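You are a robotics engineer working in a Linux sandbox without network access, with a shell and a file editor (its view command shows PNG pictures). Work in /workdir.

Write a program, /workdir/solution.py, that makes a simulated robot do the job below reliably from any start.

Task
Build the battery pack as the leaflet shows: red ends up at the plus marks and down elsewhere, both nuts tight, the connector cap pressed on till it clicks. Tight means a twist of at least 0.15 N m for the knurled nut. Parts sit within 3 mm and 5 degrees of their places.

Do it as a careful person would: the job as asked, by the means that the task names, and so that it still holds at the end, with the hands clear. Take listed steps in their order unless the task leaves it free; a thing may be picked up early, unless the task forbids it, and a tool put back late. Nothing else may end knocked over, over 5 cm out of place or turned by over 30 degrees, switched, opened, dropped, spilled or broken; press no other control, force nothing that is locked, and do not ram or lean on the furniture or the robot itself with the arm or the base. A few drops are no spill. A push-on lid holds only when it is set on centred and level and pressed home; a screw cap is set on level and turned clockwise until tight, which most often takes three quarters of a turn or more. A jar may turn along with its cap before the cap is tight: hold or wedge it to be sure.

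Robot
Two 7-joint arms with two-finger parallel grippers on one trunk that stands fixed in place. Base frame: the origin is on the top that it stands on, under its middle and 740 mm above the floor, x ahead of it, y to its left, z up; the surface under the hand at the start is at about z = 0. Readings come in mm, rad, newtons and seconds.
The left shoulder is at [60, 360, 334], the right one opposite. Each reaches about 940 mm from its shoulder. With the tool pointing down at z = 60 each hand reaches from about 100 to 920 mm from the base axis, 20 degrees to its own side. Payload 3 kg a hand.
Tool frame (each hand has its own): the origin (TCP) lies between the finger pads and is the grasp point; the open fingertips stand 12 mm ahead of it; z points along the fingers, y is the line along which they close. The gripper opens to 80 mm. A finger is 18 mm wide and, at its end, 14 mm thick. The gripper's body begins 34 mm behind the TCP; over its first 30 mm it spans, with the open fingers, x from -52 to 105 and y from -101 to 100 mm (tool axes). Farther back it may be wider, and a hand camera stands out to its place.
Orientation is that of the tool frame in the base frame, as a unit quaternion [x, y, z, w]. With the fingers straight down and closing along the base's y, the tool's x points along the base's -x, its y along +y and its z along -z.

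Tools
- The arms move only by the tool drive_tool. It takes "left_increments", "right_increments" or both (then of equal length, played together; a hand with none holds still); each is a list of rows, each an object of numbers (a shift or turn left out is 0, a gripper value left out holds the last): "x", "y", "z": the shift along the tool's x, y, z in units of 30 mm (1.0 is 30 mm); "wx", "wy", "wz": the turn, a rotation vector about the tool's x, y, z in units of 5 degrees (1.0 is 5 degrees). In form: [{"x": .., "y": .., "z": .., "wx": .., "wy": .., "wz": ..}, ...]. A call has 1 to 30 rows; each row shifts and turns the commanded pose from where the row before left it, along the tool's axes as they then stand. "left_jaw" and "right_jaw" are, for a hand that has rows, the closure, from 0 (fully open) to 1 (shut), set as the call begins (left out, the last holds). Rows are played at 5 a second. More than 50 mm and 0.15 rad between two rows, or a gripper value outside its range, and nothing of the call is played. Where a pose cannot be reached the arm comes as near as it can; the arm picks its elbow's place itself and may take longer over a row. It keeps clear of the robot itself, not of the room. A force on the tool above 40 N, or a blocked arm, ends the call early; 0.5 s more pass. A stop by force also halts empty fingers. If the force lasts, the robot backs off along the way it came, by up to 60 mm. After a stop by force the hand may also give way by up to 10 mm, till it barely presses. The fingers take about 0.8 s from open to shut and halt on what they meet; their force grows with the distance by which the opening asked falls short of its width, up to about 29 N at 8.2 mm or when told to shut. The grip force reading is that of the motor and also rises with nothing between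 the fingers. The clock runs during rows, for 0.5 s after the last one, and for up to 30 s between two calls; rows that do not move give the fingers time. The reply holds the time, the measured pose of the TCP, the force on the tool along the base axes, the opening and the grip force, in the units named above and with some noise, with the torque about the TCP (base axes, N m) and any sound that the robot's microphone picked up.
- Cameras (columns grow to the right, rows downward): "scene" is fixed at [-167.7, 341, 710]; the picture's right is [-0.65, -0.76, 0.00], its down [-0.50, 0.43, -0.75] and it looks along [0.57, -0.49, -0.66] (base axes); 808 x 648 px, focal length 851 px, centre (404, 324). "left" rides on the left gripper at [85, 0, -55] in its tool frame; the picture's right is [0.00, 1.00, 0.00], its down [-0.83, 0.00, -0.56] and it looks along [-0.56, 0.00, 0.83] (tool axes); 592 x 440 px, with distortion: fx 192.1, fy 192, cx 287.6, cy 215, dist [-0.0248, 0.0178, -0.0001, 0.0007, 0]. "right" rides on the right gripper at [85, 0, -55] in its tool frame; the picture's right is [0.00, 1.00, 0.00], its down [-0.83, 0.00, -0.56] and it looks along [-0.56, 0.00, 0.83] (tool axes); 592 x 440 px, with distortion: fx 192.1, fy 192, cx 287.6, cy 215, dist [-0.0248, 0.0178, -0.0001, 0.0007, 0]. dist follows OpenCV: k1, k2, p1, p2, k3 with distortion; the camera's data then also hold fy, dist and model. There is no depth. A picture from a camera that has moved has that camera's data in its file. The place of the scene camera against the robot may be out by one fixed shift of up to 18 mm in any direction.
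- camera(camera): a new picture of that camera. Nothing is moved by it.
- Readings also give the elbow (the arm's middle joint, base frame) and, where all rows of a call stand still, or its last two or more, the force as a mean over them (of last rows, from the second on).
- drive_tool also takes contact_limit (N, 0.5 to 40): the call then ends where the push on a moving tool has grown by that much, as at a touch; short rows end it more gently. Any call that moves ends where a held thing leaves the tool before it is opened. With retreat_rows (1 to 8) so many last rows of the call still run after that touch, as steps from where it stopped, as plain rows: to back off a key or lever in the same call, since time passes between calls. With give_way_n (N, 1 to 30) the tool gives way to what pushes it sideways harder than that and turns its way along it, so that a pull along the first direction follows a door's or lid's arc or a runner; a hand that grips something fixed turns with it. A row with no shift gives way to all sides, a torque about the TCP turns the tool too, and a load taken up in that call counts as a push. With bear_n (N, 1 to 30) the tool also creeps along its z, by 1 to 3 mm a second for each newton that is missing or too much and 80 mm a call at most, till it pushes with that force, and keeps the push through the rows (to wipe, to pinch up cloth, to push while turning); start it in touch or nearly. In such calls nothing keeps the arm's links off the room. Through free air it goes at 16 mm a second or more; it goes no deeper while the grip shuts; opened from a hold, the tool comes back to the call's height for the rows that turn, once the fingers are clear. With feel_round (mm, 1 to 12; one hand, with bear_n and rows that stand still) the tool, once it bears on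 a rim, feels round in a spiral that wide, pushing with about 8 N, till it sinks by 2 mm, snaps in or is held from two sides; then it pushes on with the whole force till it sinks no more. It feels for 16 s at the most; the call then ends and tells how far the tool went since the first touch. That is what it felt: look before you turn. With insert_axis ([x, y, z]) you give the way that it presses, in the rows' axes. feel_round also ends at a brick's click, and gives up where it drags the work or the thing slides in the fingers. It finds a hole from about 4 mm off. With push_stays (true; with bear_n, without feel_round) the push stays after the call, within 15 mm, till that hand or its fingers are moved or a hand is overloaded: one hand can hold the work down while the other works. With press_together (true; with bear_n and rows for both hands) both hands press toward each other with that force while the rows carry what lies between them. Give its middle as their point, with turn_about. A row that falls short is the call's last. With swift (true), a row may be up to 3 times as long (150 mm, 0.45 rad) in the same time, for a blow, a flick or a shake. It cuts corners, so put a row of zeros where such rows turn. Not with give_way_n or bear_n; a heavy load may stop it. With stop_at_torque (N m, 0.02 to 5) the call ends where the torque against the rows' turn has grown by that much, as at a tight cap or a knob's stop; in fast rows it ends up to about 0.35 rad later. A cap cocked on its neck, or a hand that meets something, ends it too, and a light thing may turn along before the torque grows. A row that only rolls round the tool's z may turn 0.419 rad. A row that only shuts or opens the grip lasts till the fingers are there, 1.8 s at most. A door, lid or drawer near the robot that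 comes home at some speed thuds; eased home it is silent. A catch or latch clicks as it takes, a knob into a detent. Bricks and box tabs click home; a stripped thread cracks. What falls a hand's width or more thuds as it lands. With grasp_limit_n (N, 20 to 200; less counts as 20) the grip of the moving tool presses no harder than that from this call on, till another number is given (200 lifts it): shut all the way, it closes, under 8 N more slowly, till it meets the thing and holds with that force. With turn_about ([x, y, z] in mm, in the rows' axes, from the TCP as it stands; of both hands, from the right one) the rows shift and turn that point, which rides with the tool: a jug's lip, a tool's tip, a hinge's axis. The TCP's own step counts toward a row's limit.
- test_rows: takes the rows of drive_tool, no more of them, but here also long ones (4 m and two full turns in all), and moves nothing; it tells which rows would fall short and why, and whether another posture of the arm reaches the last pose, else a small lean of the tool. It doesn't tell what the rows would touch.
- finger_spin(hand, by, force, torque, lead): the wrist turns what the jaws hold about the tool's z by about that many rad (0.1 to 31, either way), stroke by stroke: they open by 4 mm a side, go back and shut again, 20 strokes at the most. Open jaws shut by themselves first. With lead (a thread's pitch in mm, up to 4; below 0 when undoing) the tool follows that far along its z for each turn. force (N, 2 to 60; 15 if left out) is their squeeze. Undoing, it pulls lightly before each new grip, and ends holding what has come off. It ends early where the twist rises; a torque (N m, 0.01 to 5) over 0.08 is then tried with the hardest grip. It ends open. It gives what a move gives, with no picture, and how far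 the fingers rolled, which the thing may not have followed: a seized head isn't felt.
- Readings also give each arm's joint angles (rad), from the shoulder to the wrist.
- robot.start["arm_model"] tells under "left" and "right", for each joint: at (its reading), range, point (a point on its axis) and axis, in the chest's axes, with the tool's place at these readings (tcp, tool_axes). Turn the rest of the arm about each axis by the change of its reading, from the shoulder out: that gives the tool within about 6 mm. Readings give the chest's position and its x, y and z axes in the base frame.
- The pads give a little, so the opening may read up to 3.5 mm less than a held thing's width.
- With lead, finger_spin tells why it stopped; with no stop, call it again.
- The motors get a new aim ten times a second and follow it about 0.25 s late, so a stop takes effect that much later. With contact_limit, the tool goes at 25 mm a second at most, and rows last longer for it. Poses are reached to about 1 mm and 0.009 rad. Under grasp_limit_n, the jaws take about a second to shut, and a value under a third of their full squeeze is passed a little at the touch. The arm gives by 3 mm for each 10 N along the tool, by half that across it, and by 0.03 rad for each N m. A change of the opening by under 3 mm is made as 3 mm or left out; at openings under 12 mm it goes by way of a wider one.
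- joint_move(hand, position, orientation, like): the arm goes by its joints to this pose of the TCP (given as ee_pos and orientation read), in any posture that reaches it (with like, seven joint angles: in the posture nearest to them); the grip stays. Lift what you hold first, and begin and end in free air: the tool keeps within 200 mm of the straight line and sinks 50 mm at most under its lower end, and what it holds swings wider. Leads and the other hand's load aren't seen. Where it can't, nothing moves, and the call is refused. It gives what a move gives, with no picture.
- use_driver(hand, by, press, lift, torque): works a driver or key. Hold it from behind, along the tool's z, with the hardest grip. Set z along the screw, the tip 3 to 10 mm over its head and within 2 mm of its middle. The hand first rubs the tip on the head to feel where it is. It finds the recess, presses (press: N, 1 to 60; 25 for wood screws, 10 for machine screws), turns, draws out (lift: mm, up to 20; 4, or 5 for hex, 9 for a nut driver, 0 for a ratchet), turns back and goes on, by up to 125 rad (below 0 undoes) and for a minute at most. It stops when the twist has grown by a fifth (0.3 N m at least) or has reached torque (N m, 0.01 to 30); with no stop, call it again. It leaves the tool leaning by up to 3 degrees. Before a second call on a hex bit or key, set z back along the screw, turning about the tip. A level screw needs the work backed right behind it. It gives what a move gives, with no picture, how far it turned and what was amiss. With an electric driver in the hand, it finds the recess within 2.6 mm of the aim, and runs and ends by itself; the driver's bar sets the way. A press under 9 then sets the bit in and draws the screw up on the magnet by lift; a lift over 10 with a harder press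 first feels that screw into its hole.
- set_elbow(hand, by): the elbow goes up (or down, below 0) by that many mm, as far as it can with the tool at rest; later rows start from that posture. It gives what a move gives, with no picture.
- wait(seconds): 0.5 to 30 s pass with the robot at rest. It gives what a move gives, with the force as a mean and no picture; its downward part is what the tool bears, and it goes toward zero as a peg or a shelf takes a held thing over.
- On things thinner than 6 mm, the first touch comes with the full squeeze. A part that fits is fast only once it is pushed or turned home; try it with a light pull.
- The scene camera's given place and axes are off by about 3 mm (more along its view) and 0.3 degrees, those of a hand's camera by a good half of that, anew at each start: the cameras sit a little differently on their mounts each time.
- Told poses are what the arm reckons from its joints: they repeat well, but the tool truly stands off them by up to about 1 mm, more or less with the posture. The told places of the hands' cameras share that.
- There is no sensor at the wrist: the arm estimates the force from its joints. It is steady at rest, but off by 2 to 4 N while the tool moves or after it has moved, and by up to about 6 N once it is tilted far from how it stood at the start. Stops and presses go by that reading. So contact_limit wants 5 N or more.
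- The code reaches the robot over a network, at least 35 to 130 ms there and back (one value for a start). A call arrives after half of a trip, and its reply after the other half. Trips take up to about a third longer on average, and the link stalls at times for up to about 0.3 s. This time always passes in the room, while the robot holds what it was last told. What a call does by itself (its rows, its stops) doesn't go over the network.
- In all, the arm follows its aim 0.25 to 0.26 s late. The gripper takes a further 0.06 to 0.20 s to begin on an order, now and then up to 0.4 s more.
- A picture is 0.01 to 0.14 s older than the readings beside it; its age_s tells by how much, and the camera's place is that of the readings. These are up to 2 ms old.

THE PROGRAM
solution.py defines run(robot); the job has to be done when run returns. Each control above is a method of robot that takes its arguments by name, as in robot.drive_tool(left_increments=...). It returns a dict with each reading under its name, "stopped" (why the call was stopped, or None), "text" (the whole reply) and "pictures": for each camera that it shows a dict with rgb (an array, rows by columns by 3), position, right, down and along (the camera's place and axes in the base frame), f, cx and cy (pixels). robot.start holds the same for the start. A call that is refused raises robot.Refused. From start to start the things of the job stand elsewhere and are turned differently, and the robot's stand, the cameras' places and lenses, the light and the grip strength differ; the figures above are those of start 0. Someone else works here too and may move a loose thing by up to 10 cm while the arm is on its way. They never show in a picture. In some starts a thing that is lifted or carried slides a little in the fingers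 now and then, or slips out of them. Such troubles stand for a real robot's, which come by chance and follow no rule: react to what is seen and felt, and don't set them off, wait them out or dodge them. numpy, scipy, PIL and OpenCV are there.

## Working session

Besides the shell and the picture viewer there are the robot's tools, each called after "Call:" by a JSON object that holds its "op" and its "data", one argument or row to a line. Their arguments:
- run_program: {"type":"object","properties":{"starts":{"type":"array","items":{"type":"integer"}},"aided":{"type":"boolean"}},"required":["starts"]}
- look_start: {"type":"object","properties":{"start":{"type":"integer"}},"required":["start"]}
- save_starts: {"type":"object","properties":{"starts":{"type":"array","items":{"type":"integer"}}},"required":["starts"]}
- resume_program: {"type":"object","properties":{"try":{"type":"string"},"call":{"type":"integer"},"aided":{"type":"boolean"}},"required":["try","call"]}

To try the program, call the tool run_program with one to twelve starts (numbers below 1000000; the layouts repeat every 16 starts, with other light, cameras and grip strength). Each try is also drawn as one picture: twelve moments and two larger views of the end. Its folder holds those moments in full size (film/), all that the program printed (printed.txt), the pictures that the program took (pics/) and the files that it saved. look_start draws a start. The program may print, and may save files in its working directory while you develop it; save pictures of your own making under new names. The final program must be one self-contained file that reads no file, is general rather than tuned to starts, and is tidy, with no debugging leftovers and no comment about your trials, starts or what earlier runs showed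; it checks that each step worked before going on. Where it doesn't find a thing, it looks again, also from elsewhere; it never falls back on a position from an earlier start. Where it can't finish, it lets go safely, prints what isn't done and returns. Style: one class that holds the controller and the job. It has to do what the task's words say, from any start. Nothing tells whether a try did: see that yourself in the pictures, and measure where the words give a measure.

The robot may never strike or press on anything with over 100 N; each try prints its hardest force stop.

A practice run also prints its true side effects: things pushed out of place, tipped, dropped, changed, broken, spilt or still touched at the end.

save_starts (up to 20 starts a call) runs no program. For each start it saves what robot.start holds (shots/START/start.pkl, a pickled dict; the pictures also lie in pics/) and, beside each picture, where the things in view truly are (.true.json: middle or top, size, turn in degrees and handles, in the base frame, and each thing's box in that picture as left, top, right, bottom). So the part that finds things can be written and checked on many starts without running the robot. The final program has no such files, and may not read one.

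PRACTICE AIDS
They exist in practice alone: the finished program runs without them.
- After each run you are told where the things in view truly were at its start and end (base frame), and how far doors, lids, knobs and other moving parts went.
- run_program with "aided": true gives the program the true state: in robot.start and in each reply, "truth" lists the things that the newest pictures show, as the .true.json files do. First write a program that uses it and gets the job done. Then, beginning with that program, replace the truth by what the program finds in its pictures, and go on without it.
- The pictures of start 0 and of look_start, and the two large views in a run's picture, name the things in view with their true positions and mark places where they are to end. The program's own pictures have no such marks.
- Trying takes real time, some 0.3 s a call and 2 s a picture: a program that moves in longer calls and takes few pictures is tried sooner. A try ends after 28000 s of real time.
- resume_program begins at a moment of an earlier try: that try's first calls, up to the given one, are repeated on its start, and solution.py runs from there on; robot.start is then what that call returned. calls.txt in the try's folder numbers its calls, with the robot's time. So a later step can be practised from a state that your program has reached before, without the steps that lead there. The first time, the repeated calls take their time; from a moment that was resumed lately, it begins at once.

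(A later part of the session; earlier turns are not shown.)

```bash
cd /workdir; cat src/e_job.py
```

```text
# ---------------------------------------------------------------- the job

HANDS = ('left', 'right')
READY = [.7, -.3, 0, 2.25, 0, 1.2, -.7]  # joint angles of either arm, high over the mat
AWAY = [.2, -.6, -1.3, 2.2, -.6, 1.1, 0]  # and out at its own side
MIDWAY = np.mean([READY, AWAY], axis=0).tolist()
NUT_TORQUE = .25
BENEATH = {'collar': ('cell', 'sleeve'), 'cover': ('bridge',)}
MOST_MOVES, MOST_SETBACKS, MOST_COMPUTING_SECONDS = 90, 16, 1200


def leaflet_steps(plus):
    """The leaflet's steps, each a list of places in the base's frame; those of one step are filled in any order."""
    def places(kind, spots, height):
        return [SimpleNamespace(kind=kind, pose=pose((*spot, height)), filled=False, fast=kind not in ('nut', 'cap'))
                for spot in spots]

    cells = places('cell', WELLS, 11.5)
    for cell, red_up in zip(cells, np.repeat(plus, 2)):
        cell.pose[:3, :3] = turn('x', 0 if red_up else 180)
    return [cells[:4], cells[4:], places('sleeve', RODS, 15), places('collar', [(0, 0)], 39.5),
            places('bridge', POCKETS, 52), places('cover', [(0, 0)], 52.5), places('nut', RODS, 62.5),
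            places('cap', [PLUG], -1.5)]


class PackBuilder:
    """Drives one arm at a time, with the other out of the way. A setback is raised as a RuntimeError."""

    def __init__(self, robot):
        self.robot = robot
        self.reply = robot.start
        self.arms = {hand: arm_model(robot.start, hand) for hand in HANDS}
        self.mounts = {hand: pose() for hand in HANDS}
        self.base_seen_by = {}
        self.hand = None
        self.aim = None
        self.held = None
        self.blocked = []
        self.shaken = False
        self.base = self.leaflet = None
        self.steps = []
        self.parts = []
        self.clutter = np.zeros((0, 3))

    # ------------------------------------------------------------ moving

    def reading(self, name):
        return self.reply[f'{self.hand}_{name}']

    def tool(self):
        return pose(self.reading('ee_pos'), Rotation.from_quat(self.reading('orientation')).as_matrix())

    def play(self, rows, **options):
        self.reply = self.robot.drive_tool(**{f'{self.hand}_increments': rows}, **options)
        if self.held and self.held.kind == 'cap' and 'snap' in self.reply['text']:
            self.steps[-1][0].filled = True
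        if self.held and self.reading('width') < self.held.width - 5:
            kind, self.held, self.aim = self.held.kind, None, self.tool()
            raise RuntimeError(f'the {kind} has slipped out of the fingers')

    def drive(self, path, step=45, contact=None):
        """Moves through the poses. With a contact limit it tells whether it has touched something on the way."""
        poses = subdivided([self.aim, *path], step, .14)
        rows = rows_along([*poses, poses[-1]])
        for first in range(0, len(rows), 30):
            self.play(rows[first:first + 30], **({'contact_limit': contact} if contact else {}))
            self.aim = poses[min(first + 30, len(poses) - 1)]
            if self.reply['stopped'] or np.linalg.norm((self.tool() - self.aim)[:3, 3]) > 7:
                self.aim = self.tool()
                if contact:
                    return True
                raise RuntimeError(f'the {self.hand} arm fell short: {self.reply["stopped"]}')
        return False

    def reaches(self, target, contact):
        """Goes gently to the target and tells whether it gets there. A touch counts once it is felt twice."""
        for _ in range(3):
            before = self.tool()
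            if not self.drive([target], step=5, contact=contact):
                return True
            if np.linalg.norm((self.tool() - before)[:3, 3]) < 2:
                break
        return np.linalg.norm((self.tool() - target)[:3, 3]) < 3

    def sink(self, target):
        """Goes down to the target, among the things."""
        if not self.reaches(target, 12):
            raise RuntimeError(f'the {self.hand} hand has met something on its way down')

    def settle(self, target, tolerance=.3):
        """Works off what the tool stands beside the target."""
        for _ in range(5):
            error = np.r_[(target - self.tool())[:3, 3],
                          Rotation.from_matrix(target[:3, :3] @ self.tool()[:3, :3].T).as_rotvec()]
            if np.linalg.norm(error * [1, 1, .5, 50, 50, 50]) < 1.3 * tolerance:
                break
            self.drive([nudged(self.aim, .8 * error)])

    def set_jaws(self, width):
        self.play([{'x': 0.}], **{f'{self.hand}_jaw': float(np.clip(1 - width / 80, 0, 1))})

    def can_drive(self, path):
        try:
            rows = rows_along([self.aim, *path])
            return 'fall short' not in self.robot.test_rows(**{f'{self.hand}_increments': rows})['text']
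        except self.robot.Refused:
            return False

    def paths(self, terrain, target, width, held=None, start=None):
        arm = self.arms[self.hand]
        roll = self.reading('joint angles')[6] if start is None else inverse(arm, start[None])[0][0, 6]
        load = carry(held.held, SHAPES[held.kind].corners) if held else np.zeros((0, 3))
        return routes(arm, terrain, self.aim if start is None else start, roll, target, width, load,
                      self.base.pose[:3, 3] * [0, 1, 0] + (380, 0, 230))

    def travel(self, terrain, target):
        """Goes to the target over everything, if a way there is found."""
        path = next(filter(self.can_drive, self.paths(terrain, target, self.reading('width'), self.held)), None)
        if path:
            self.drive(path)
        return bool(path)

    def assume(self, *postures):
        """Takes the arm by its joints through the postures."""
        for joints in postures:
            target = forward(self.arms[self.hand], np.array([joints]))[0][0]
            self.reply = self.robot.joint_move(hand=self.hand, position=target[:3, 3].tolist(), like=joints,
                                               orientation=Rotation.from_matrix(target[:3, :3]).as_quat().tolist())
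            self.aim = self.tool()

    def withdraw(self):
        """Takes the hand up from the work and back into the ready posture."""
        if not self.travel(self.terrain(), forward(self.arms[self.hand], np.array([READY]))[0][0]):
            raised = shifted(self.aim, UP * max(0, 300 - self.aim[2, 3]))
            upright = pose(raised[:3, 3], turn('z', np.degrees(heading(raised))) @ DOWN)
            way = next(filter(self.can_drive, ([raised], [upright], [shifted(upright, (80, 0, 0))])), None)
            if not way:
                self.reply = self.robot.set_elbow(hand=self.hand, by=-120)
            self.drive(way or [raised])
        self.assume(READY)

    def take_up(self, hand):
        """Makes a hand the working one. Each arm reckons the base's place a little differently."""
        if hand != self.hand:
            self.withdraw()
            self.assume(MIDWAY, AWAY)
            before, self.hand = self.base_seen_by[self.hand], hand
            self.base.pose = self.base_seen_by.get(hand, before) @ np.linalg.inv(before) @ self.base.pose
            self.assume(MIDWAY, READY)

    # ------------------------------------------------------------ what stands where

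    def step_due(self):
        """The open places of the first step that has any."""
        return next(filter(None, ([place for place in step if not place.filled] for step in self.steps)), [])

    def open_places(self):
        return [place for step in self.steps for place in step if not place.filled]

    def place_for(self, part):
        return next(place for place in self.open_places() if place.kind == part.kind)

    def goal(self, place):
        return self.base.pose @ place.pose

    def pack(self, before=None):
        """The base with what is on it, or with all that will be on it when the last part of a kind is due."""
        places = [place for step in self.steps for place in step]
        due = max([i for i, place in enumerate(places) if place.kind == before and not place.filled], default=0)
        return [self.base] + [thing_at(place.kind, self.goal(place))
                              for i, place in enumerate(places) if place.filled or i < due]

    def things(self, but=None):
        return [self.leaflet, *self.pack(), *(part for part in self.parts if part is not but)]

    def terrain(self, things=None):
        return relief(mat_under(self.base), things or self.things(), self.clutter)

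    def terrain_when_due(self, part):
        order = [step[0].kind for step in self.steps]
        later = [p for p in self.parts if order.index(p.kind) > order.index(part.kind)]
        return self.terrain([self.leaflet, *self.pack(part.kind), *later])

    # ------------------------------------------------------------ looking

    def picture(self):
        picture = self.robot.camera(camera=self.hand)['pictures'][self.hand]
        return make_view(picture, self.hand, self.mounts[self.hand], self.tool(), self.reading('width'),
                         self.reply['time'])

    def look(self, point, yaw, distances, tilts, but=None):
        """Pictures of a point, from as near and with the hand turned as nearly to the yaw as can be: one or none."""
        terrain = self.terrain()
        tools, yaws, reaches = viewpoints(point, distances, tilts)
        costs = reaches / 40 + np.abs(wrapped(np.radians(yaws - yaw))) * 3
        costs += effort(self.arms[self.hand], terrain, tools, self.reading('width'))
        costs[room(terrain, hand_points(tools, self.reading('width'))) < len(MARGINS)] = np.inf
        if but:
            eyes = tools[:, :3] @ (85, 0, -55, 1)
            costs += [0 if cost == np.inf or in_sight(eye, point[None], self.things(but))[0] else 4
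                      for eye, cost in zip(eyes, costs)]
        for index in cheapest(costs, 6):
            if self.travel(terrain, tools[index]):
                return [self.picture()]
        return []

    def look_at_base(self, views):
        """Adds views of the empty base from several sides to the hand's views, and calibrates its camera on them."""
        views = [view for view in views if view.hand == self.hand]
        for yaw in (0, -55, -110, 110, 55):
            views += self.look(self.base.pose[:3, 3], yaw, (100, 130), (0,))
        mount = calibrate(self.base, views)
        if agreement(self.base, views[-3:], ())[0] < .3:
            raise RuntimeError('the base is not where it was taken to be')
        self.mounts[self.hand] = self.mounts[self.hand] @ mount
        self.base_seen_by[self.hand] = self.base.pose
        return views

    def begin(self):
        """Finds the base and the leaflet from high up, calibrates both cameras and reads the marks on the base."""
        overviews = []
        for self.hand, side in zip(HANDS, (1, -1)):
            self.aim = self.tool()
            self.drive([shifted(self.aim, UP * max(0, 340 - self.aim[2, 3])),
                        pose((370, 260 * side - 50, 330), turn('y', 25) @ DOWN)])
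            overviews.append(self.picture())
            if side > 0:
                self.assume(MIDWAY, AWAY)
        for y in (-40, 100, -180):
            self.drive([pose((370, y, 330), self.aim[:3, :3])])
            overviews.append(self.picture())
            self.base = find_base(overviews)
            self.leaflet = self.base and find_leaflet(overviews, self.base)
            if self.leaflet:
                break
        else:
            raise RuntimeError('the mat with the base and the leaflet are not in sight')
        views = self.look_at_base(overviews)
        self.take_up(HANDS[0])
        views += self.look_at_base(overviews)
        for yaw in (20, -20, 180):
            plus = plus_columns(self.base, views)
            if plus is not None:
                break
            views += self.look(self.base.pose[:3, 3], yaw, (90,), (-15,))
        else:
            raise RuntimeError('the marks on the base cannot be read')
        self.steps = leaflet_steps(plus)
        return [view for view in views if view.hand == self.hand]

    def missing(self):
        return {kind: sum(place.kind == kind for place in self.open_places())
                - sum(part.kind == kind for part in self.parts) for kind in KINDS}

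    def survey(self, views=(), wide=False):
        """Looks over the whole mat and round it, keeps the parts that are still in place and finds the others."""
        views = list(views)
        self.set_jaws(80)
        sides = (-330, -165, 0, 165, 330) if wide else (-250, -85, 85, 250)
        for row, x in enumerate((-140, 0, 130) if wide else (-100, 70)):
            for y in sides[::(-1) ** row]:
                views += self.look(self.base.pose[:3, 3] * [1, 1, 0] + (x, y, 0), 0, (185, 230), (20,))
        self.find_base_again(views)
        self.leaflet = find_leaflet(views, self.base) or self.leaflet
        mat = mat_under(self.base)
        self.parts = [part for part in self.parts if self.still_there(part, best_views(views, part.pose[:3, 3], 4))]
        old = list(self.parts)
        for margin in (110, 110, 320 if wide else 180):
            if any(self.missing().values()):
                self.parts += find_parts(views, mat, self.leaflet, self.pack() + self.parts, self.missing(), margin)
        self.clutter = find_clutter(views, mat, self.leaflet, self.pack() + self.parts)
        for part in [part for part in self.parts if not any(part is kept for kept in old)]:
            part.views = best_views(views, part.pose[:3, 3], 3)
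            if part.kind in ('nut', 'cap') or not part.resting or abs(part.pose[2, 2]) < .9 or score(part) < .35:
                self.inspect(part)

    def find_base_again(self, views):
        """Follows the base if it has been moved."""
        others = self.pack()[1:]
        if score(refit(self.base, views, RESTING, others)) < .2:
            self.base = find_base(views) or self.base
        self.base = refit(self.base, best_views(views, self.base.pose[:3, 3], 6), RESTING, self.pack()[1:])

    def still_there(self, part, views):
        seen = fit(part, views, RESTING if part.resting else TUMBLED, self.things(part))
        return score(seen) > .3 and np.linalg.norm((seen.pose - part.pose)[:3, 3]) < 2.5

    def inspect(self, part):
        """Looks closely from several sides at how a part lies; it is forgotten if it isn't there."""
        middle, others = part.pose[:3, 3], self.things(part)
        level = np.argmin(np.abs(part.pose[2, :3]) + [0, .5, .2])
        yaw = np.degrees(np.arctan2(part.pose[1, level], part.pose[0, level]))
        views = []
        for aside in (0, 180, 90, -90):
            views += self.look(middle, yaw + aside, (60, 90, 125), (-15, 0) if part.kind == 'cap' else (-15, 0, 20),
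                               but=part)
            if aside:
                seen = identify(part.kind, middle, views + part.views, mat_under(self.base), others)
                turned = cap_turned_to_opening(seen, views, others) if part.kind == 'cap' else seen.pose
< truncated lines 302-422 >
...f pick(self, part, grip, path):
        """Takes a part after a last look. Tells whether it has; if it lies otherwise than planned for, it hasn't."""
        if not part.resting and self.reply['time'] > part.views[0].time + 150:  # what leans may creep
            self.inspect(part)
            return False
        self.drive(path[:-1])
        self.set_jaws(grip.opening)
        views = [self.picture()]
        for other in self.parts:
            if vanished(views[0], other, self.things(other)):
                raise RuntimeError(f'a {other.kind} is no longer where it was')
        self.sink(path[-1])
        views.append(self.picture())
        seen = (refit(part, views, RESTING, self.things(part)) if part.resting
                else refit(part, views + part.views, TUMBLED, self.things(part)))
        if score(seen) < .25:
            raise RuntimeError(f'the {part.kind} is no longer where it was')
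        found = shifted(seen.pose, max(0, -clearance(seen, mat_under(self.base))) * UP)
        tool, part.pose = found @ np.linalg.inv(part.pose) @ grip.tool, found
        if apart(tool, grip.tool) > 5:
            return False
        self.drive([hover_over(tool)])
        self.settle(hover_over(tool), .4)
        self.reaches(shifted(self.aim, (tool - hover_over(tool))[:3, 3]), 8)
        self.blocked.append(tool)
        if self.tool()[2, 3] > tool[2, 3] + 3:
            raise RuntimeError(f'the fingers have met something on the way down to the {part.kind}')
        self.set_jaws(0)
        self.forget(part)
        if abs(self.reading('width') - grip.width) > 3.5:
            self.set_jaws(grip.opening)
            raise RuntimeError(f'the fingers have missed the {part.kind}')
        self.held, self.blocked = grip, []
        grip.held = shifted(np.eye(4), (np.linalg.inv(self.tool()) @ tool)[:3, 3] * [0, 0, 1]) @ grip.held
        grip.width, grip.moves = min(grip.width, self.reading('width') + 1), part.moves + 1
        self.drive([shifted(self.aim, 20 * UP)], step=10)
        return True

    def bring(self, target):
        """Carries the held part to high over a target and takes a view of it there."""
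        release = target @ np.linalg.inv(self.held.held)
        path = next(filter(self.can_drive, self.paths(self.terrain(), shifted(release, UP * HOVER), self.held.width,
                                                      self.held)), None)
        if not path:
            raise RuntimeError(f'no way is found for the {self.held.kind}')
        self.drive(path[:-1])
        return self.look_at_load()

    def look_at_load(self):
        """A view of the held part, by which its pose in the tool is corrected."""
        view, tool = self.picture(), self.tool()
        load = in_fingers(thing_at(self.held.kind, tool @ self.held.held), view, tool, self.pack())
        self.held.held = np.linalg.inv(tool) @ load.pose
        return view

    def let_go(self):
        """Opens the fingers a little and lifts them off."""
        width, self.held = self.reading('width'), None
        self.set_jaws(width + RELEASE + 1)
        self.drive([hover_over(self.aim)], step=12)

    def put_down(self, target):
        """Sets the held part down and looks at how it has come to rest."""
        grip = self.held
        self.bring(target)
        over = shifted(target @ np.linalg.inv(grip.held), 10 * UP)
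        self.sink(over)
        self.settle(over, .6)
        self.drive([shifted(self.aim, -16 * UP)], step=2, contact=5)
        self.let_go()
        expected = settled(grip, target)
        views = [self.picture()]
        part = refit(expected, views, RESTING, self.things())
        part.views, part.moves = views, grip.moves
        self.parts.append(part)
        if part.kind == 'cap' or score(part) < .4 or apart(part.pose, expected.pose) > 8:
            self.inspect(part)

    def fit_in(self, place, target):
        """Lowers the held part into its place, makes it fast and checks that it is there."""
        hold, seat = HOLDS[place.kind], np.linalg.inv(self.base.pose) @ target
        view, high = self.bring(target), self.aim
        for _ in range(3):
            load = thing_at(place.kind, self.tool() @ self.held.held)
            base = fit(self.base, [view], spread((1, 1, .01), (.02, .02, .5)), [*self.pack()[1:], load])
            release = (base if score(base) > .3 else self.base).pose @ seat @ np.linalg.inv(self.held.held)
            over = shifted(release, (hold.travel + 6) * UP)
            self.sink(over)
            self.settle(over)
            gone_in = self.lower(place, release)
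            if self.press_home(place) if place.kind == 'cap' else gone_in:
                break
            self.drive([shifted(self.aim, (high - self.aim)[2, 3] * UP)], step=15)
            view = self.look_at_load()
        else:
            raise RuntimeError(f'the {place.kind} does not go into its place')
        if place.kind == 'nut':
            self.tighten(place)
        else:
            self.let_go()
        if not place.filled:
            self.confirm(place)

    def lower(self, place, release):
        """Lowers the held part, feeling for the way in where it meets a rim. Tells whether it has gone in."""
        def gap():
            return (self.tool() - release)[2, 3]

        for felt in range(3):
            self.drive([shifted(self.aim, -(gap() + 4 * (place.kind != 'cell')) * UP)], step=4, contact=6)
            if place.filled or gap() < (3 if felt else min(3, HOLDS[place.kind].travel / 3)):
                return True
            if felt < 2:
                self.play([{'x': 0.}], bear_n=6, feel_round=4, insert_axis=(-self.tool()[2, :3]).tolist())
                self.aim = self.tool()
        return False

    def press_home(self, place):
        """Pushes the cap down, harder and harder, until it clicks. Tells whether it has."""
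        start = self.aim
        for _ in range(10):
            if self.reading('ft_force')[2] > (12 if place.filled else 28):
                break
            self.drive([shifted(self.aim, -1.5 * UP)], contact=20)
        self.drive([start])
        return place.filled

    def tighten(self, place):
        """Spins the nut down until it is tight, and lifts the fingers off."""
        self.held, level = None, self.goal(place)[2, 3] + HOLDS['nut'].along
        for _ in range(5):
            self.reply = self.robot.finger_spin(hand=self.hand, by=31, lead=.8, torque=NUT_TORQUE)
            self.aim, stopped = self.tool(), self.reply['stopped'] or ''
            twist = re.search(r'at about ([\d.]+) N m', stopped)
            place.fast = 'torque asked' in stopped or bool(twist and float(twist[1]) >= .9 * NUT_TORQUE)
            if place.fast or 'nothing' in stopped or self.aim[2, 3] > level + 6:
                break
        if self.reading('width') < 25:
            self.set_jaws(32)
        self.drive([hover_over(self.aim)], step=12)
        if not place.fast:
            raise RuntimeError('the nut has not become tight')

    def judge(self, place, views):
        """Counts a place as filled if the views show its part in it, and as open if not."""
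        place.filled, expected = False, thing_at(place.kind, self.goal(place))
        seen = fit(expected, views, spread((1, 1, .02), (.02, .02, .02)), self.pack())
        place.filled = score(seen) > .3 and seen.colour > .55 and apart(seen.pose, expected.pose) < 2

    def confirm(self, place):
        """Makes sure that the part that has just been fitted is in its place, from more sides if need be."""
        views = [self.picture()]
        self.judge(place, views)
        for yaw in (0, 90):
            if not place.filled:
                views += self.look(self.goal(place)[:3, 3], yaw, (70, 100), (0, -15))
                self.judge(place, views)
        if not place.filled:
            raise RuntimeError(f'the {place.kind} is not seen in its place')

    def check_beneath(self, plate):
        """Looks whether all that a plate will cover is still there, and reopens the places that are empty."""
        self.shaken = False
        if any(part.kind == plate.kind and part.pose[2, 3] > 60 for part in self.parts):
            return
        views = self.look_around(self.goal(plate)[:3, 3])
        for place in chain(*self.steps):
            if place.filled and place.kind in BENEATH[plate.kind]:
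                self.judge(place, views)

    def look_around(self, point):
        self.set_jaws(80)
        return [view for yaw in (0, 90, -90, 180) for view in self.look(point, yaw, (90, 120), (0,))]

    def search_pack(self, least):
        """Looks on the pack for a part that is due but missing, with the least score to go by. Gives the views."""
        views, step = [], self.step_due()
        if step and self.missing()[step[0].kind]:
            views = self.look_around(np.mean([self.goal(place)[:3, 3] for place in step], axis=0))
            if step[0].kind == 'nut':
                self.keep_upright(views)
            self.find_base_again(views)
            for place in step:
                if self.missing()[place.kind]:
                    self.examine(place, views, least)
        return views

    def keep_upright(self, views):
        """Sets the pack back by its cover if spinning a nut has left it leaning on the rim of its nest."""
        seat = self.steps[-3][0]
        cover = leaning_cover(self.base, seat.pose, views)
        if not cover:
            return
        terrain = self.terrain([self.leaflet, *self.parts])
        for _, grip in ranked_grips(self.arms[self.hand], terrain, grips(cover, self.goal(seat), 'fit'))[:8]:
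            upright = min((goal @ np.linalg.inv(grip.held) for goal in seats('cover', self.goal(seat))),
                          key=lambda tool: apart(tool, grip.tool))
            if self.travel(self.terrain(), shifted(hover_over(grip.tool), 20 * UP)):
                self.set_jaws(80)
                self.sink(grip.tool)
                self.set_jaws(0)
                self.drive([shifted(self.aim, 8 * UP), shifted(upright, 14 * UP)], step=4)
                self.settle(shifted(upright, 14 * UP))
                self.drive([shifted(self.aim, -14 * UP)], step=2, contact=15)
                self.let_go()
                break
        raise RuntimeError('the pack was leaning')

    def examine(self, place, views, least):
        """Finds out whether a lost part has ended up in a place, or loose on top of it."""
        expected = thing_at(place.kind, self.goal(place))
        seen = near_place(expected, views, self.things())
        flipped = fit(thing_at(seen.kind, seen.pose @ pose(axes=turn('x', 180))), views, RESTING, self.things())
        if score(seen) < least or seen.colour < .55:
            return
        if seen.kind == 'cell' and score(flipped) > score(seen):
            seen = flipped
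        if place.fast and apart(seen.pose, expected.pose) < 2.8:
            place.filled = True
        elif seen.kind == 'nut' and np.linalg.norm((seen.pose - expected.pose)[:2, 3]) < 2.5:
            self.tighten_again(place, shifted(expected.pose, (seen.pose - expected.pose)[2, 3] * UP))
        else:
            seen.resting, seen.views = False, views
            self.parts.append(seen)

    def tighten_again(self, place, at):
        """Goes back to a nut that sits on its rod and tightens it."""
        terrain = self.terrain()
        for _, grip in ranked_grips(self.arms[self.hand], terrain, grips(thing_at('nut', at), at, 'fit'))[:8]:
            if self.travel(terrain, hover_over(grip.tool)):
                self.set_jaws(grip.opening)
                self.settle(hover_over(grip.tool))
                self.sink(shifted(self.aim, -HOVER * UP))
                self.tighten(place)
                return self.confirm(place)

    def set_aside(self):
        """Lifts what the hand still holds and puts it down on free ground."""
        self.drive([shifted(self.aim, max(0, 175 - self.aim[2, 3]) * UP)], step=15)
        grip, terrain = self.held, self.terrain()
        grip.tool = self.tool()
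        places, costs = resting_places(terrain, thing_at(grip.kind, grip.tool @ grip.held), grip)
        tips = carry(places[0] @ np.linalg.inv(grip.held), FINGERTIPS)
        bottom = carry(places[0], SHAPES[grip.kind].corners)[:, 2].min()
        places[:, 2, 3] += max(0, bottom + 1.5 - tips[:, 2].min())
        for _, target in ranked_targets(self.arms[self.hand], terrain, grip, places, costs)[:60:6]:
            release = target @ np.linalg.inv(grip.held)
            if any(self.can_drive([*path, release])
                   for path in self.paths(terrain, shifted(release, HOVER * UP), grip.width, grip)):
                return self.put_down(target)
        raise RuntimeError(f'there is no room to put the {grip.kind} down')

    # ------------------------------------------------------------ the whole job

    def recover(self):
        """Frees the hand after a setback and takes stock again, of the pack first."""
        self.aim, self.shaken = self.tool(), True
        if self.held:
            self.set_aside()
        self.withdraw()
        self.survey(self.search_pack(.45))

    def advance(self, upset):
        """Does the next piece of the job."""
        fresh = not self.steps
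        if fresh:
            self.survey(self.begin())
        elif upset:
            self.recover()
        if self.step_due() and (fresh or upset or self.missing()[self.step_due()[0].kind]):
            self.find_all()
        step = self.step_due()
        if step and self.shaken and step[0].kind in BENEATH:
            self.check_beneath(step[0])
        elif step and not self.clear_the_way():
            self.work_on(step)

    def finish(self):
        """Lets go of what may still be held, as low as it can, and takes the hand clear."""
        try:
            self.aim = self.tool()
            if self.held:
                self.drive([shifted(self.aim, -self.aim[2, 3] * UP)], step=4, contact=6)
                self.let_go()
            if self.steps:
                self.withdraw()
        except (RuntimeError, self.robot.Refused) as setback:
            print('Setback:', setback)
        left = [place.kind for place in self.open_places()] if self.steps else list(KINDS)
        print('Not fitted: ' + ', '.join(left) if left else 'The pack is built.')

    def build(self):
        setbacks, upset, deadline = 0, False, time.process_time() + MOST_COMPUTING_SECONDS
        for _ in range(MOST_MOVES):
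            try:
                self.advance(upset)
                upset = False
            except (RuntimeError, self.robot.Refused) as setback:
                print('Setback:', setback)
                setbacks, upset = setbacks + 1, True
            if setbacks > MOST_SETBACKS or time.process_time() > deadline or (self.steps and not self.open_places()):
                break
        self.finish()


def run(robot):
    PackBuilder(robot).build()
```

```bash
cd /workdir; sed -n 298,425p src/e_job.py
```

```text
                               but=part)
            if aside:
                seen = identify(part.kind, middle, views + part.views, mat_under(self.base), others)
                turned = cap_turned_to_opening(seen, views, others) if part.kind == 'cap' else seen.pose
                if score(seen) > .3 and turned is not None:
                    break
        part.unclear = turned is None
        part.pose, part.resting = seen.pose if part.unclear else turned, seen.resting
        part.views, part.checked = views or part.views, False
        if score(seen) <= .3:
            self.forget(part)

    def forget(self, part):
        self.parts = [other for other in self.parts if other is not part]

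    def find_all(self):
        """Surveys the work until every part that is still to be fitted is found, if need be with the other hand."""
        for attempt in range(3):
            if not any(self.missing().values()):
                return
            if attempt == 2:
                self.take_up(HANDS[self.hand == HANDS[0]])
            self.survey(self.search_pack(.33) if attempt else (), wide=attempt > 0)

    # ------------------------------------------------------------ planning

    def plans(self, hand, terrain, part, place, purpose):
        """Grips with the pose at which the part is then let go, and their costs, the better grips first."""
        arm, goal, spots, dead_ends = self.arms[hand], self.goal(place), {}, 0
        later = None if purpose == 'fit' else self.terrain_when_due(part)
        ranked = ranked_grips(arm, terrain, grips(part, goal, purpose))
        for grip_cost, grip in islice((r for r in ranked if all(apart(r[1].tool, b) > 12 for b in self.blocked[-4:])), 30):
            if purpose == 'fit':
                targets = ranked_targets(arm, terrain, grip, seats(part.kind, goal), 0)[:2]
            else:
                key = (*grip.up.round(2), grip.fall)
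                spots[key] = spots.get(key) or resting_places(terrain, part, grip)
                tried = ranked_targets(arm, terrain, grip, *spots[key])[:60:6]
                targets = list(islice((t for t in tried if self.leads_on(settled(grip, t[1]), place, later)), 2))
                dead_ends += 0 if targets else len(tried)
            for cost, target in targets:
                yield grip_cost + cost, grip, target
            if dead_ends > 40:
                return

    def leads_on(self, part, place, terrain):
        """Whether a part that lies so can be fitted, or else turned further."""
        goal = self.goal(place)
        upright = part.pose[2, 2] * goal[2, 2] > .9 or (part.kind == 'sleeve' and part.pose[2, 2] < -.9)
        if upright:
            return any(next(self.plans(hand, terrain, part, place, 'fit'), (np.inf,))[0] < 7 for hand in HANDS)
        return self.ease_of(grips(part, goal, 'turn'), terrain) < 10

    def ease_of(self, options, terrain):
        """The cost of the best of the grips for either arm."""
        return min((cost for arm in self.arms.values() for cost, _ in ranked_grips(arm, terrain, options)),
                   default=np.inf)

    def try_to(self, purpose, part, place):
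        """Carries a part to its place or to a better spot by the best plan that the arms can follow, if any."""
        terrain = self.terrain(self.things(part))
        choices = []
        for hand in HANDS:
            plans = self.plans(hand, terrain, part, place, purpose)
            first = next(plans, None)
            if first:
                choices.append((first[0] + 2 * (hand != self.hand), hand, chain([first], islice(plans, 14))))
        for _, hand, plans in sorted(choices):
            self.take_up(hand)
            for _, grip, target in plans:
                path = self.whole_way(terrain, part, grip, target, purpose == 'fit')
                if path:
                    taken = self.pick(part, grip, path)
                    if taken and purpose == 'fit':
                        self.fit_in(place, target)
                    elif taken:
                        self.put_down(target)
                    return True
        return False

    def whole_way(self, terrain, part, grip, target, fitting):
        """The path to over the part, if the arm can also take it from there and bring it to the target."""
        release = target @ np.linalg.inv(grip.held)
        rise = HOLDS[part.kind].travel + 8 if fitting else HOVER
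        for path in self.paths(self.terrain(), hover_over(grip.tool), max(grip.opening, self.reading('width'))):
            if self.can_drive([*path, grip.tool]):
                onward = self.paths(terrain, shifted(release, rise * UP), grip.width, grip, start=grip.tool)
                if any(self.can_drive([*path, grip.tool, *rest, release]) for rest in onward):
                    return path
        return None

    def clear_the_way(self):
        """Moves the parts that could no longer be taken once the pack has grown. Tells whether it has moved one."""
        for part in self.parts:
            if not part.checked:
                place = self.place_for(part)
                part.checked = (not inside(self.base, part.pose[:3, 3] * [1, 1, 0] + 30 * UP, 10) and self.ease_of(
                    grips(part, self.goal(place), 'shift'), self.terrain_when_due(part)) < 5)
                if not part.checked and part.moves < 2 and self.try_to('shift', part, place):
                    return True
        return False

    def work_on(self, step):
        """Fits one part of the step, or else brings one nearer to being fitted."""
        def amiss(part, place):
            return -abs(part.pose[2, 2]) if part.kind == 'sleeve' else -part.pose[2, 2] * place.pose[2, 2]

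        pairs = sorted(((part, place) for place in step for part in self.parts if part.kind == place.kind),
                       key=lambda pair: round(amiss(*pair)))
        for purpose, least, most in (('fit', -1, -.85), ('turn', -.95, .5), ('shift', -1, .5), ('turn', .5, 1),
                                     ('shift', .5, 1)):
            for part, place in pairs:
                allowed = part.moves < 5 if purpose == 'shift' else not part.unclear
                if allowed and least - .01 <= amiss(part, place) <= most + .01 and self.try_to(purpose, part, place):
                    return
        for part, _ in pairs[:1]:
            for other in sorted(self.parts, key=lambda p: np.linalg.norm((p.pose - part.pose)[:3, 3]))[1:4]:
                if other.moves < 1 and self.try_to('shift', other, self.place_for(other)):
                    return
        self.parts = [part for part in self.parts if part.kind != step[0].kind]
        raise RuntimeError(f'no {step[0].kind} can be reached')

    # ------------------------------------------------------------ handling

    def pick(self, part, grip, path):
        """Takes a part after a last look. Tells whether it has; if it lies otherwise than planned for, it hasn't."""
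        if not part.resting and self.reply['time'] > part.views[0].time + 150:  # what leans may creep
            self.inspect(part)
```

```bash
cd /workdir; cat src/a_geometry.py src/b_vision.py
```

```text
"""Builds the battery pack of the leaflet from loose parts, by the two hand cameras and by touch.

Lengths are in mm and forces in N. A pose is a 4 x 4 matrix in the robot's base frame.
"""
import re
import time
from itertools import chain, islice, product
from types import SimpleNamespace

import cv2
import numpy as np
from scipy import ndimage
from scipy.spatial.transform import Rotation

MAT, WOOD, GREY, GREEN, RED, ORANGE, YELLOW, HIDDEN = range(8)
UP = np.array([0., 0., 1.])
DOWN = np.diag([-1., 1., -1.])
MAT_TOP = 14.
BASE_TOP = 40.5


# ---------------------------------------------------------------- poses

def turn(axes, degrees):
    """Rotation about the named axes, each as the ones before have left it."""
    return Rotation.from_euler(axes.upper(), degrees, degrees=True).as_matrix()


def pose(position=(0, 0, 0), axes=np.eye(3)):
    matrix = np.eye(4)
    matrix[:3, :3], matrix[:3, 3] = axes, position
    return matrix


def shifted(matrix, by):
    return pose(by) @ matrix


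def nudged(matrix, twist):
    """The pose shifted by twist[:3] and turned about its own origin by the rotation vector twist[3:]."""
    return pose(matrix[:3, 3] + twist[:3], Rotation.from_rotvec(twist[3:]).as_matrix() @ matrix[:3, :3])


def carry(matrix, points):
    return np.asarray(points, float) @ matrix[:3, :3].T + matrix[:3, 3]


def unit(vectors):
    return vectors / np.maximum(np.linalg.norm(vectors, axis=-1, keepdims=True), 1e-9)


def lattice(*ranges):
    return np.array(list(product(*ranges)), float)


def apart(first, second):
    """How far two poses differ, with a degree counted as 0.6 mm."""
    turned = Rotation.from_matrix(first[:3, :3].T @ second[:3, :3]).magnitude()
    return max(np.linalg.norm((first - second)[:3, 3]), 34 * turned)


def swing(start, end):
    """The smallest rotation that takes one direction into another."""
    return Rotation.align_vectors([end], [start])[0].as_matrix()


# ---------------------------------------------------------------- shapes

def circle(centre, radius):
    """Points and tangents along a level circle."""
    angle = np.linspace(0, 2 * np.pi, int(np.clip(2.5 * radius, 10, 24)), endpoint=False)
    outward = np.c_[np.cos(angle), np.sin(angle), 0 * angle]
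    return np.c_[centre + radius * outward, np.cross(UP, outward)]


def line(start, end):
    """Points and tangents along a straight edge, short of its corners."""
    along = np.subtract(end, start)
    count = int(np.clip(np.linalg.norm(along) / 3, 2, 14))
    share = np.linspace(.18, .82, count)[:, None]
    return np.c_[start + share * along, np.tile(unit(along), (count, 1))]


def oblong(centre, half_x, half_y):
    corners = centre + np.array([[-1, -1, 0], [1, -1, 0], [1, 1, 0], [-1, 1, 0]]) * [half_x, half_y, 0]
    return np.vstack([line(corners[i - 1], corners[i]) for i in range(4)])


def prism(middle, low, high, normals, reach, rim, colour):
    """An upright convex solid: its bounding planes, its corners and points on its skin."""
    middle = np.array([*middle, 0.])
    planes = np.vstack([np.c_[normals, reach + normals @ middle], [0, 0, 1, high], [0, 0, -1, -low]])
    corners = np.vstack([middle + rim + z * UP for z in (low, high)])
    skin = [middle + .6 * rim + z * UP for z in (low, high)]
    skin += [middle + normals * reach[:, None] + (low + share * (high - low)) * UP for share in (.3, .7)]
    return SimpleNamespace(middle=middle, low=low, high=high, planes=planes, corners=corners,
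                           skin=np.vstack(skin), colour=colour, radius=None)


def block(middle, half_x, half_y, low, high, colour):
    normals = np.array([[1., 0, 0], [-1, 0, 0], [0, 1, 0], [0, -1, 0]])
    solid = prism(middle, low, high, normals, np.array([half_x, half_x, half_y, half_y]),
                  lattice((-half_x, half_x), (-half_y, half_y), (0,)), colour)
    solid.edges = np.vstack([oblong(solid.middle + z * UP, half_x, half_y) for z in (low, high)]
                            + [line(solid.corners[i], solid.corners[i + 4]) for i in range(4)])
    return solid


def drum(middle, radius, low, high, colour):
    angle = np.radians(np.arange(0, 360, 22.5))
    normals = np.c_[np.cos(angle), np.sin(angle), 0 * angle]
    solid = prism(middle, low, high, normals, np.full(len(angle), radius), radius * normals, colour)
    solid.radius = radius
    solid.edges = np.vstack([circle(solid.middle + z * UP, radius) for z in (low, high)])
    return solid


def shape(solids, marks=()):
    """A part's model: convex solids, and marks such as the rims of holes."""
    corners = np.vstack([s.corners for s in solids])
    return SimpleNamespace(solids=solids, edges=np.vstack([s.edges for s in solids] + list(marks)), corners=corners,
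                           radius=np.linalg.norm(corners, axis=1).max())


WELLS = lattice((-34.5, -11.5, 11.5, 34.5), (-11.5, 11.5))
RODS = lattice((-60, 60), (0,))
POCKETS = lattice((-23, 23), (0,))
PLUG = np.array([88., 0.])

SHAPES = {
    'cell': shape([drum((0, 0), 9, -32.5, 22.5, GREEN), drum((0, 0), 9, 22.5, 32.5, RED)]),
    'sleeve': shape([drum((0, 0), 6.25, -14.3, 14.3, RED)]),
    'nut': shape([drum((0, 0), 9.8, -3, 7, GREY), drum((0, 0), 6.3, -7, -3, GREY)],
                 [circle(z * UP, 2.4) for z in (-7, 7)]),
    'cap': shape([block((0, 0), 6.75, 10.5, -7.5, 7.5, YELLOW)]),
    'bridge': shape([block((0, 0), 20.8, 20.8, -7.5, -3.4, ORANGE), block((0, 0), 6.7, 6.7, -3.4, 7.2, ORANGE)]),
    'collar': shape([block((0, 0), 70, 26, -10, -2, GREY), block((0, 0), 46.5, 23.2, -2, 9.2, GREY)]
                    + [drum(rod, 8, -2, 10, GREY) for rod in RODS],
                    [circle((*rod, z), 2.8) for rod in RODS for z in (-10, 10)]
                    + [oblong((*p, 9.2), 22, 21.8) for p in POCKETS] + [circle((*well, -10), 9.8) for well in WELLS]),
    'cover': shape([block((0, 0), 70, 26, -3, 3, GREY)],
                   [circle((*rod, 3), 2.8) for rod in RODS] + [oblong((*p, 3), 8.5, 8.5) for p in POCKETS]),
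    'base': shape([block((0, 0), 70, 26, -26, 0, GREY), block(PLUG, 4, 8, -10, -2.5, YELLOW),
                   block((85, 0), 15, 14, -26, -16, GREY)] + [drum(rod, 2.5, 0, 63.5, GREY) for rod in RODS],
                  [circle((*well, 0), 9.45) for well in WELLS]),
    'mat': shape([block((0, 0), 278, 128, -MAT_TOP, 0, MAT)]),
    'holders': shape([drum(ring, 13, 0, 10, GREY) for ring in lattice((-248, -202, -156, -110), (22, 84))]
                     + [drum(peg, 2.5, 0, 8, GREY) for peg in ((-235, -62), (-185, -62), (-120, -85), (-65, -85))]
                     + [block((rail, 4), 3, 21, 0, 8, GREY) for rail in (159, 249)]),
    'leaflet': shape([block((0, 154), 210, 149, -2, 0, GREY)]),
}
ROUND = ('cell', 'sleeve', 'nut')
PLATES = ('collar', 'cover')
FLAT = ('bridge', *PLATES)


def crossing(planes, start, direction):
    """Where the rays start + t * direction enter and leave a convex solid."""
    rate = direction @ planes[:, :3].T
    rate = np.where(np.abs(rate) < 1e-9, 1e-9, rate)
    t = (planes[:, 3] - start @ planes[:, :3].T) / rate
    return np.where(rate < 0, t, -np.inf).max(-1), np.where(rate > 0, t, np.inf).min(-1)


def in_sight(eye, points, things):
    """Which of the points none of the things hides from the eye."""
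    free = np.ones(len(points), bool)
    for thing in things:
        back = np.linalg.inv(thing.pose)
        start = carry(back, eye)
        rays = carry(back, points) - start
        if not (np.linalg.norm(np.cross(unit(rays), start), axis=1) < SHAPES[thing.kind].radius).any():
            continue
        for solid in SHAPES[thing.kind].solids:
            enter, leave = crossing(solid.planes - [0, 0, 0, .3], start, rays)
            free &= (enter > leave) | (enter > 1) | (leave < 0)
    return free


def thing_at(kind, matrix):
    return SimpleNamespace(kind=kind, pose=matrix, resting=True, views=[], checked=False, unclear=False, moves=0)


# ---------------------------------------------------------------- the hand

def finger_points(width, side):
    rows = []
    for z in (12, 6, 0, -6, -14, -22, -30):
        half, inner, outer = (np.interp(z, (-22, -6), ends) for ends in ((10.5, 9), (6, 0), (26, 14)))
        rows.append(lattice(np.linspace(-half, half, 4), side * (width / 2 + np.linspace(inner, outer, 3)), (z,)))
    return np.vstack(rows)


HAND_POINTS = np.vstack(
    [lattice(np.linspace(-20, 20, 7), np.linspace(-100, 100, 31), (-34,)),
     lattice((-22, 22), np.linspace(-100, 100, 25), (-45, -56, -67, -78, -90)),
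     lattice((-52, -45, -37, -30), np.linspace(-16, 16, 5), (-38,)),
     lattice((-52, -37), np.linspace(-16, 16, 5), (-48, -58, -68, -78))]
    + [lattice((x,), (-12, -4, 4, 12), (z,)) for x, z in
       ((97, -45), (103, -54), (108, -63), (97, -72), (86, -80), (85, -53), (73, -62), (58, -71), (43, -80))]
    + [circle(z * UP, radius)[:, :3] for z, radius in ((-70, 35), (-107, 44), (-130, 48), (-155, 55), (-190, 55))])


# ---------------------------------------------------------------- pictures

# Typical colours, as the logarithms of red and of blue over green.
HUES = np.array([(MAT, -.17, .07), (WOOD, .21, -.31), (WOOD, .28, -.42), (GREY, .04, -.05), (GREY, .07, -.12),
                 (GREEN, -.27, -.32), (RED, .48, -.06), (RED, 1., -.2), (RED, 1.3, -.5), (ORANGE, .5, -.42),
                 (ORANGE, .75, -.75), (YELLOW, .18, -.66), (YELLOW, .28, -1.), (GREEN, -.4, -.6)])
# The classes that a colour is seen in, with what its blurred rim turns into.
SHADES = {GREY: (GREY,), GREEN: (GREEN, YELLOW), RED: (RED, ORANGE), ORANGE: (ORANGE, RED), YELLOW: (YELLOW,)}


def colours_of(image):
    """The colour class of each pixel, with the white balance taken from the mat and the table."""
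    smooth = np.log(cv2.GaussianBlur(image, (0, 0), .8) + 4)
    chroma = smooth[..., [0, 2]] - smooth[..., 1:2]

    def nearest(values):
        return (values @ HUES[:, 1:].T - (HUES[:, 1:] ** 2).sum(1) / 2).argmax(-1)

    sample = chroma[:260:6, ::6].reshape(-1, 2)
    cast = np.zeros(2)
    for _ in range(4):
        index = nearest(sample - cast)
        floor = index < 3
        if floor.sum() > 200:
            cast = np.median(sample[floor] - HUES[np.minimum(index[floor], 1), 1:], axis=0)
    colours = HUES[nearest(chroma - cast), 0].astype(np.uint8)
    near_mat, near_wood = (ndimage.maximum_filter(colours == floor, 5) for floor in (MAT, WOOD))
    colours[(colours == GREY) & near_mat & near_wood] = MAT  # the two blur into grey at the mat's edge
    return colours


def project(view, points):
    local = (points - view.pose[:3, 3]) @ view.pose[:3, :3]
    depth = np.maximum(local[..., 2], 1e-3)
    x, y = np.clip(local[..., 0] / depth, -4, 4), np.clip(local[..., 1] / depth, -4, 4)
    k1, k2, p1, p2, k3 = view.dist
    r = x * x + y * y
    gain = 1 + r * (k1 + r * (k2 + r * k3))
    bent = np.stack([x * gain + 2 * p1 * x * y + p2 * (r + 2 * x * x),
                     y * gain + p1 * (r + 2 * y * y) + 2 * p2 * x * y], -1)
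    return bent * view.focal + view.centre


def look_up(image, pixels, outside):
    column, row = np.rint(pixels).astype(int).T
    inside = (column >= 2) & (column < image.shape[1] - 2) & (row >= 2) & (row < image.shape[0] - 2)
    return np.where(inside, image[row * inside, column * inside], outside)


def paint(view, image, points, value, margin):
    """Fills the outline that the points have in the view."""
    outline = cv2.convexHull(np.rint(project(view, points)).astype(np.int32))
    cv2.fillConvexPoly(image, outline, value)
    cv2.polylines(image, [outline], True, value, margin)


def make_view(picture, hand, mount, tool, width, moment):
    """A picture with its camera's corrected pose, and its colours with the hand itself blanked out."""
    image = picture['rgb'].astype(np.float32)
    axes = np.c_[picture['right'], picture['down'], picture['along']]
    told = pose(picture['position'], Rotation.from_matrix(axes).as_matrix())
    view = SimpleNamespace(hand=hand, time=moment, pose=told @ mount, image=cv2.GaussianBlur(image, (0, 0), .5),
                           colours=colours_of(image), gaps={}, dist=picture['dist'],
                           focal=np.array([picture['f'], picture['fy']]),
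                           centre=np.array([picture['cx'], picture['cy']]) - .5)
    for side in (-1, 1):
        finger = finger_points(width, side)
        for piece in (finger[finger[:, 2] >= -6], finger[finger[:, 2] <= -6]):
            paint(view, view.colours, carry(tool, piece), HIDDEN, 5)
    view.colours[int(project(view, carry(tool, (20, 0, -34)))[1]) - 6:] = HIDDEN
    return view


# ---------------------------------------------------------------- fitting models to edges

def visible_edges(view, thing, others):
    """Points and tangents of the thing's edges and outlines that the view can see."""
    eye = view.pose[:3, 3]
    model = SHAPES[thing.kind]
    edges = [model.edges]
    for solid in model.solids:
        if solid.radius:
            to_eye = (carry(np.linalg.inv(thing.pose), eye) - solid.middle) * [1, 1, 0]
            cosine = min(1, solid.radius / max(np.linalg.norm(to_eye), 1e-6))
            for side in (-1, 1):
                foot = solid.middle + solid.radius * turn('z', side * np.degrees(np.arccos(cosine))) @ unit(to_eye)
                edges.append(line(foot + solid.low * UP, foot + solid.high * UP))
    edges = np.vstack(edges)
    points, tangents = carry(thing.pose, edges[:, :3]), edges[:, 3:] @ thing.pose[:3, :3].T
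    seen = look_up(view.colours, project(view, points), HIDDEN) != HIDDEN
    seen[seen] = in_sight(eye, points[seen], [thing, *others])
    return points[seen], tangents[seen]


def match_edges(view, points, tangents, reach):
    """Looks across each edge for the picture's own.

    Gives how many pixels away it lies, how plain it is, and how that distance answers a shift of the point.
    """
    pixels = project(view, points)
    slopes = (project(view, points[:, None] + .1 * np.eye(3)) - pixels[:, None]) / .1
    along = unit(np.einsum('ni,nij->nj', tangents, slopes))
    across = along[:, ::-1] * [1, -1]
    steps = np.arange(-reach - 1, reach + 1.01, .25)
    profile = 0
    for aside in (-1, 0, 1):
        grid = ((pixels + aside * along)[:, None] + steps[:, None] * across[:, None]).astype(np.float32)
        profile = profile + cv2.remap(view.image, grid, None, cv2.INTER_CUBIC) / 3
    change = np.linalg.norm(profile[:, 4:] - profile[:, :-4], axis=2)
    change /= np.linalg.norm(profile, axis=2).mean(1, keepdims=True) + 60
    before, here, after, steps = change[:, :-2], change[:, 1:-1], change[:, 2:], steps[3:-3]
    peaks = here * ((here > before) & (here >= after))
    best = np.arange(len(points)), np.argmax(peaks * np.exp(-.5 * (steps / reach) ** 2), 1)
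    bend = np.minimum(before[best] - 2 * here[best] + after[best], -1e-9)
    offset = steps[best[1]] + np.clip((before[best] - after[best]) / bend / 8, -.25, .25)
    return offset, np.clip(peaks[best] / .1, 0, 1), np.einsum('nij,nj->ni', slopes, across)


def edge_equations(view, thing, others, reach):
    """Points on the thing's edges with their weighted pull toward the picture's edges."""
    points, tangents = visible_edges(view, thing, others)
    if not len(points):
        return points, points, np.zeros(0)
    offset, plain, slope = match_edges(view, points, tangents, reach)
    weight = plain * np.clip(1 - (offset / reach) ** 2, 0, 1) / np.sqrt(1 + (2.5 * offset / reach) ** 2) / .5
    return points, slope * weight[:, None], offset * weight


def outline_equations(view, thing, reach):
    """Points of the thing with their weighted pull back into the patch that has its colours."""
    model = SHAPES[thing.kind]
    if thing.kind not in view.gaps:
        foreign = ~np.isin(view.colours, [HIDDEN] + [shade for s in model.solids for shade in SHADES[s.colour]])
        gap = cv2.distanceTransform(foreign.astype(np.uint8), cv2.DIST_L2, 3)
        view.gaps[thing.kind] = np.minimum(8 * gap, 255).astype(np.uint8)
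    points = carry(thing.pose, model.edges[:, :3])
    pixels = project(view, points[:, None] + .5 * np.eye(4, 3, -1))
    gap = ndimage.map_coordinates(view.gaps[thing.kind], pixels.T[::-1], float, order=1).T / 8
    weight = (gap[:, 0] > .3) / (1 + (gap[:, 0] / reach) ** 2)
    return points, (gap[:, 1:] - gap[:, :1]) / .5 * weight[:, None], -gap[:, 0] * weight


def twist_rows(points, slopes, frame):
    """How the equations answer a shift along and a turn about the axes of a frame."""
    return np.c_[slopes @ frame[:3, :3], np.cross(points - frame[:3, 3], slopes) @ frame[:3, :3]]


def spread(shift, degrees):
    return np.r_[shift, np.radians(degrees)]


RESTING = spread((5, 5, .01), (.02, .02, 15))
TUMBLED = spread((5, 5, 5), (15, 15, 15))
COARSE = (10, 10, 8, 6, 5, 4, 3, 3)


def fit(thing, views, freedom, others=(), axes=np.eye(3), coarse=(), fine=(3, 2, 2, 1.5, 1.5)):
    """The thing moved to where it matches the views, within its freedom along and about the axes.

    The coarse steps go by its colour's outline and the fine ones by its edges; each has a reach in pixels.
    """
    thing, start = thing_at(thing.kind, thing.pose), thing.pose[:3, :3]
    moved = np.zeros(6)
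    for index, reach in enumerate((*coarse, *fine)):
        normal, pull = np.diag(freedom ** -2.), -moved / freedom ** 2
        for view in views:
            points, slopes, offsets = (outline_equations(view, thing, reach) if index < len(coarse)
                                       else edge_equations(view, thing, others, reach))
            rows = twist_rows(points, slopes, pose(thing.pose[:3, 3], axes))
            normal, pull = normal + rows.T @ rows, pull + rows.T @ offsets
        step = np.linalg.solve(normal, pull)
        moved += step
        thing.pose = nudged(thing.pose, np.r_[axes @ step[:3], axes @ step[3:]])
    if thing.kind in ROUND:  # a spin about its own axis doesn't show
        thing.pose[:3, :3] = swing(start[:, 2], thing.pose[:3, 2]) @ start
    thing.edges, thing.colour = agreement(thing, views, others)
    return thing


def swept(thing, views, others, reach):
    """The thing shifted over the floor to where the pictures change most across its edges."""
    shifts = lattice(*[np.linspace(-reach, reach, max(19, 1 + 2 * int(.8 * reach)))] * 2, (0,))
    total = np.zeros(len(shifts))
    for view in views:
        points, tangents = visible_edges(view, thing, others)
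        if len(points):
            across = unit(project(view, points + .1 * tangents) - project(view, points))[:, ::-1] * [1.3, -1.3]
            pixels = project(view, points + shifts[:, None])
            first, second = (cv2.remap(view.image, (pixels + side * across).astype(np.float32), None, cv2.INTER_LINEAR)
                             for side in (-1, 1))
            change = np.linalg.norm(first - second, axis=2) / (np.linalg.norm(first + second, axis=2) / 2 + 60)
            total += np.minimum(change, .2).sum(1)
    return thing_at(thing.kind, shifted(thing.pose, shifts[total.argmax()]))


def agreement(thing, views, others):
    """The shares of the thing's visible edges that are found in the views, and of its skin that has its colour."""
    edges, skin = [np.zeros(3 * len(views) + 1)], [np.zeros(len(views) + 1)]
    for view in views:
        points, tangents = visible_edges(view, thing, others)
        if len(points):
            offset, plain, _ = match_edges(view, points, tangents, 1.5)
            edges.append(plain * np.exp(-(offset / .9) ** 2))
        for solid in SHAPES[thing.kind].solids:
            points = carry(thing.pose, solid.skin)
            found = look_up(view.colours, project(view, points), HIDDEN)
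            seen = (found != HIDDEN) & ((found != GREY) | (solid.colour in (GREY, ORANGE)))
            if thing.kind == 'nut':  # its sides mirror the floor
                seen &= points[:, 2] > thing.pose[2, 3] + 4
            seen &= in_sight(view.pose[:3, 3], points, [thing, *others])
            skin.append(np.isin(found[seen], SHADES[solid.colour]))
    return np.hstack(edges).mean(), np.hstack(skin).mean()


def calibrate(base, views):
    """Refines the base's pose and the camera's mount together, and the views with them. Gives the mount's change."""
    freedom = np.r_[spread((9, 9, .5), (.1, .1, 5)), spread((1.5, 1.5, 2.5), (.25, .25, .25))]
    moved, mount = np.zeros(12), pose()
    for reach in (7, 7, 6, 6, 5, 5, 4, 4, 3, 3, 2, 2, 1.5, 1.5):
        normal, pull = np.diag(freedom ** -2.), -moved / freedom ** 2
        for view in views:
            points, slopes, offsets = edge_equations(view, base, (), reach)
            rows = np.c_[twist_rows(points, slopes, pose(base.pose[:3, 3])), -twist_rows(points, slopes, view.pose)]
            normal, pull = normal + rows.T @ rows / 9, pull + rows.T @ offsets / 9
        step = np.linalg.solve(normal, pull)
        moved += step
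        base.pose, change = nudged(base.pose, step[:6]), nudged(pose(), step[6:])
        mount = mount @ change
        for view in views:
            view.pose = view.pose @ change
    return mount
```

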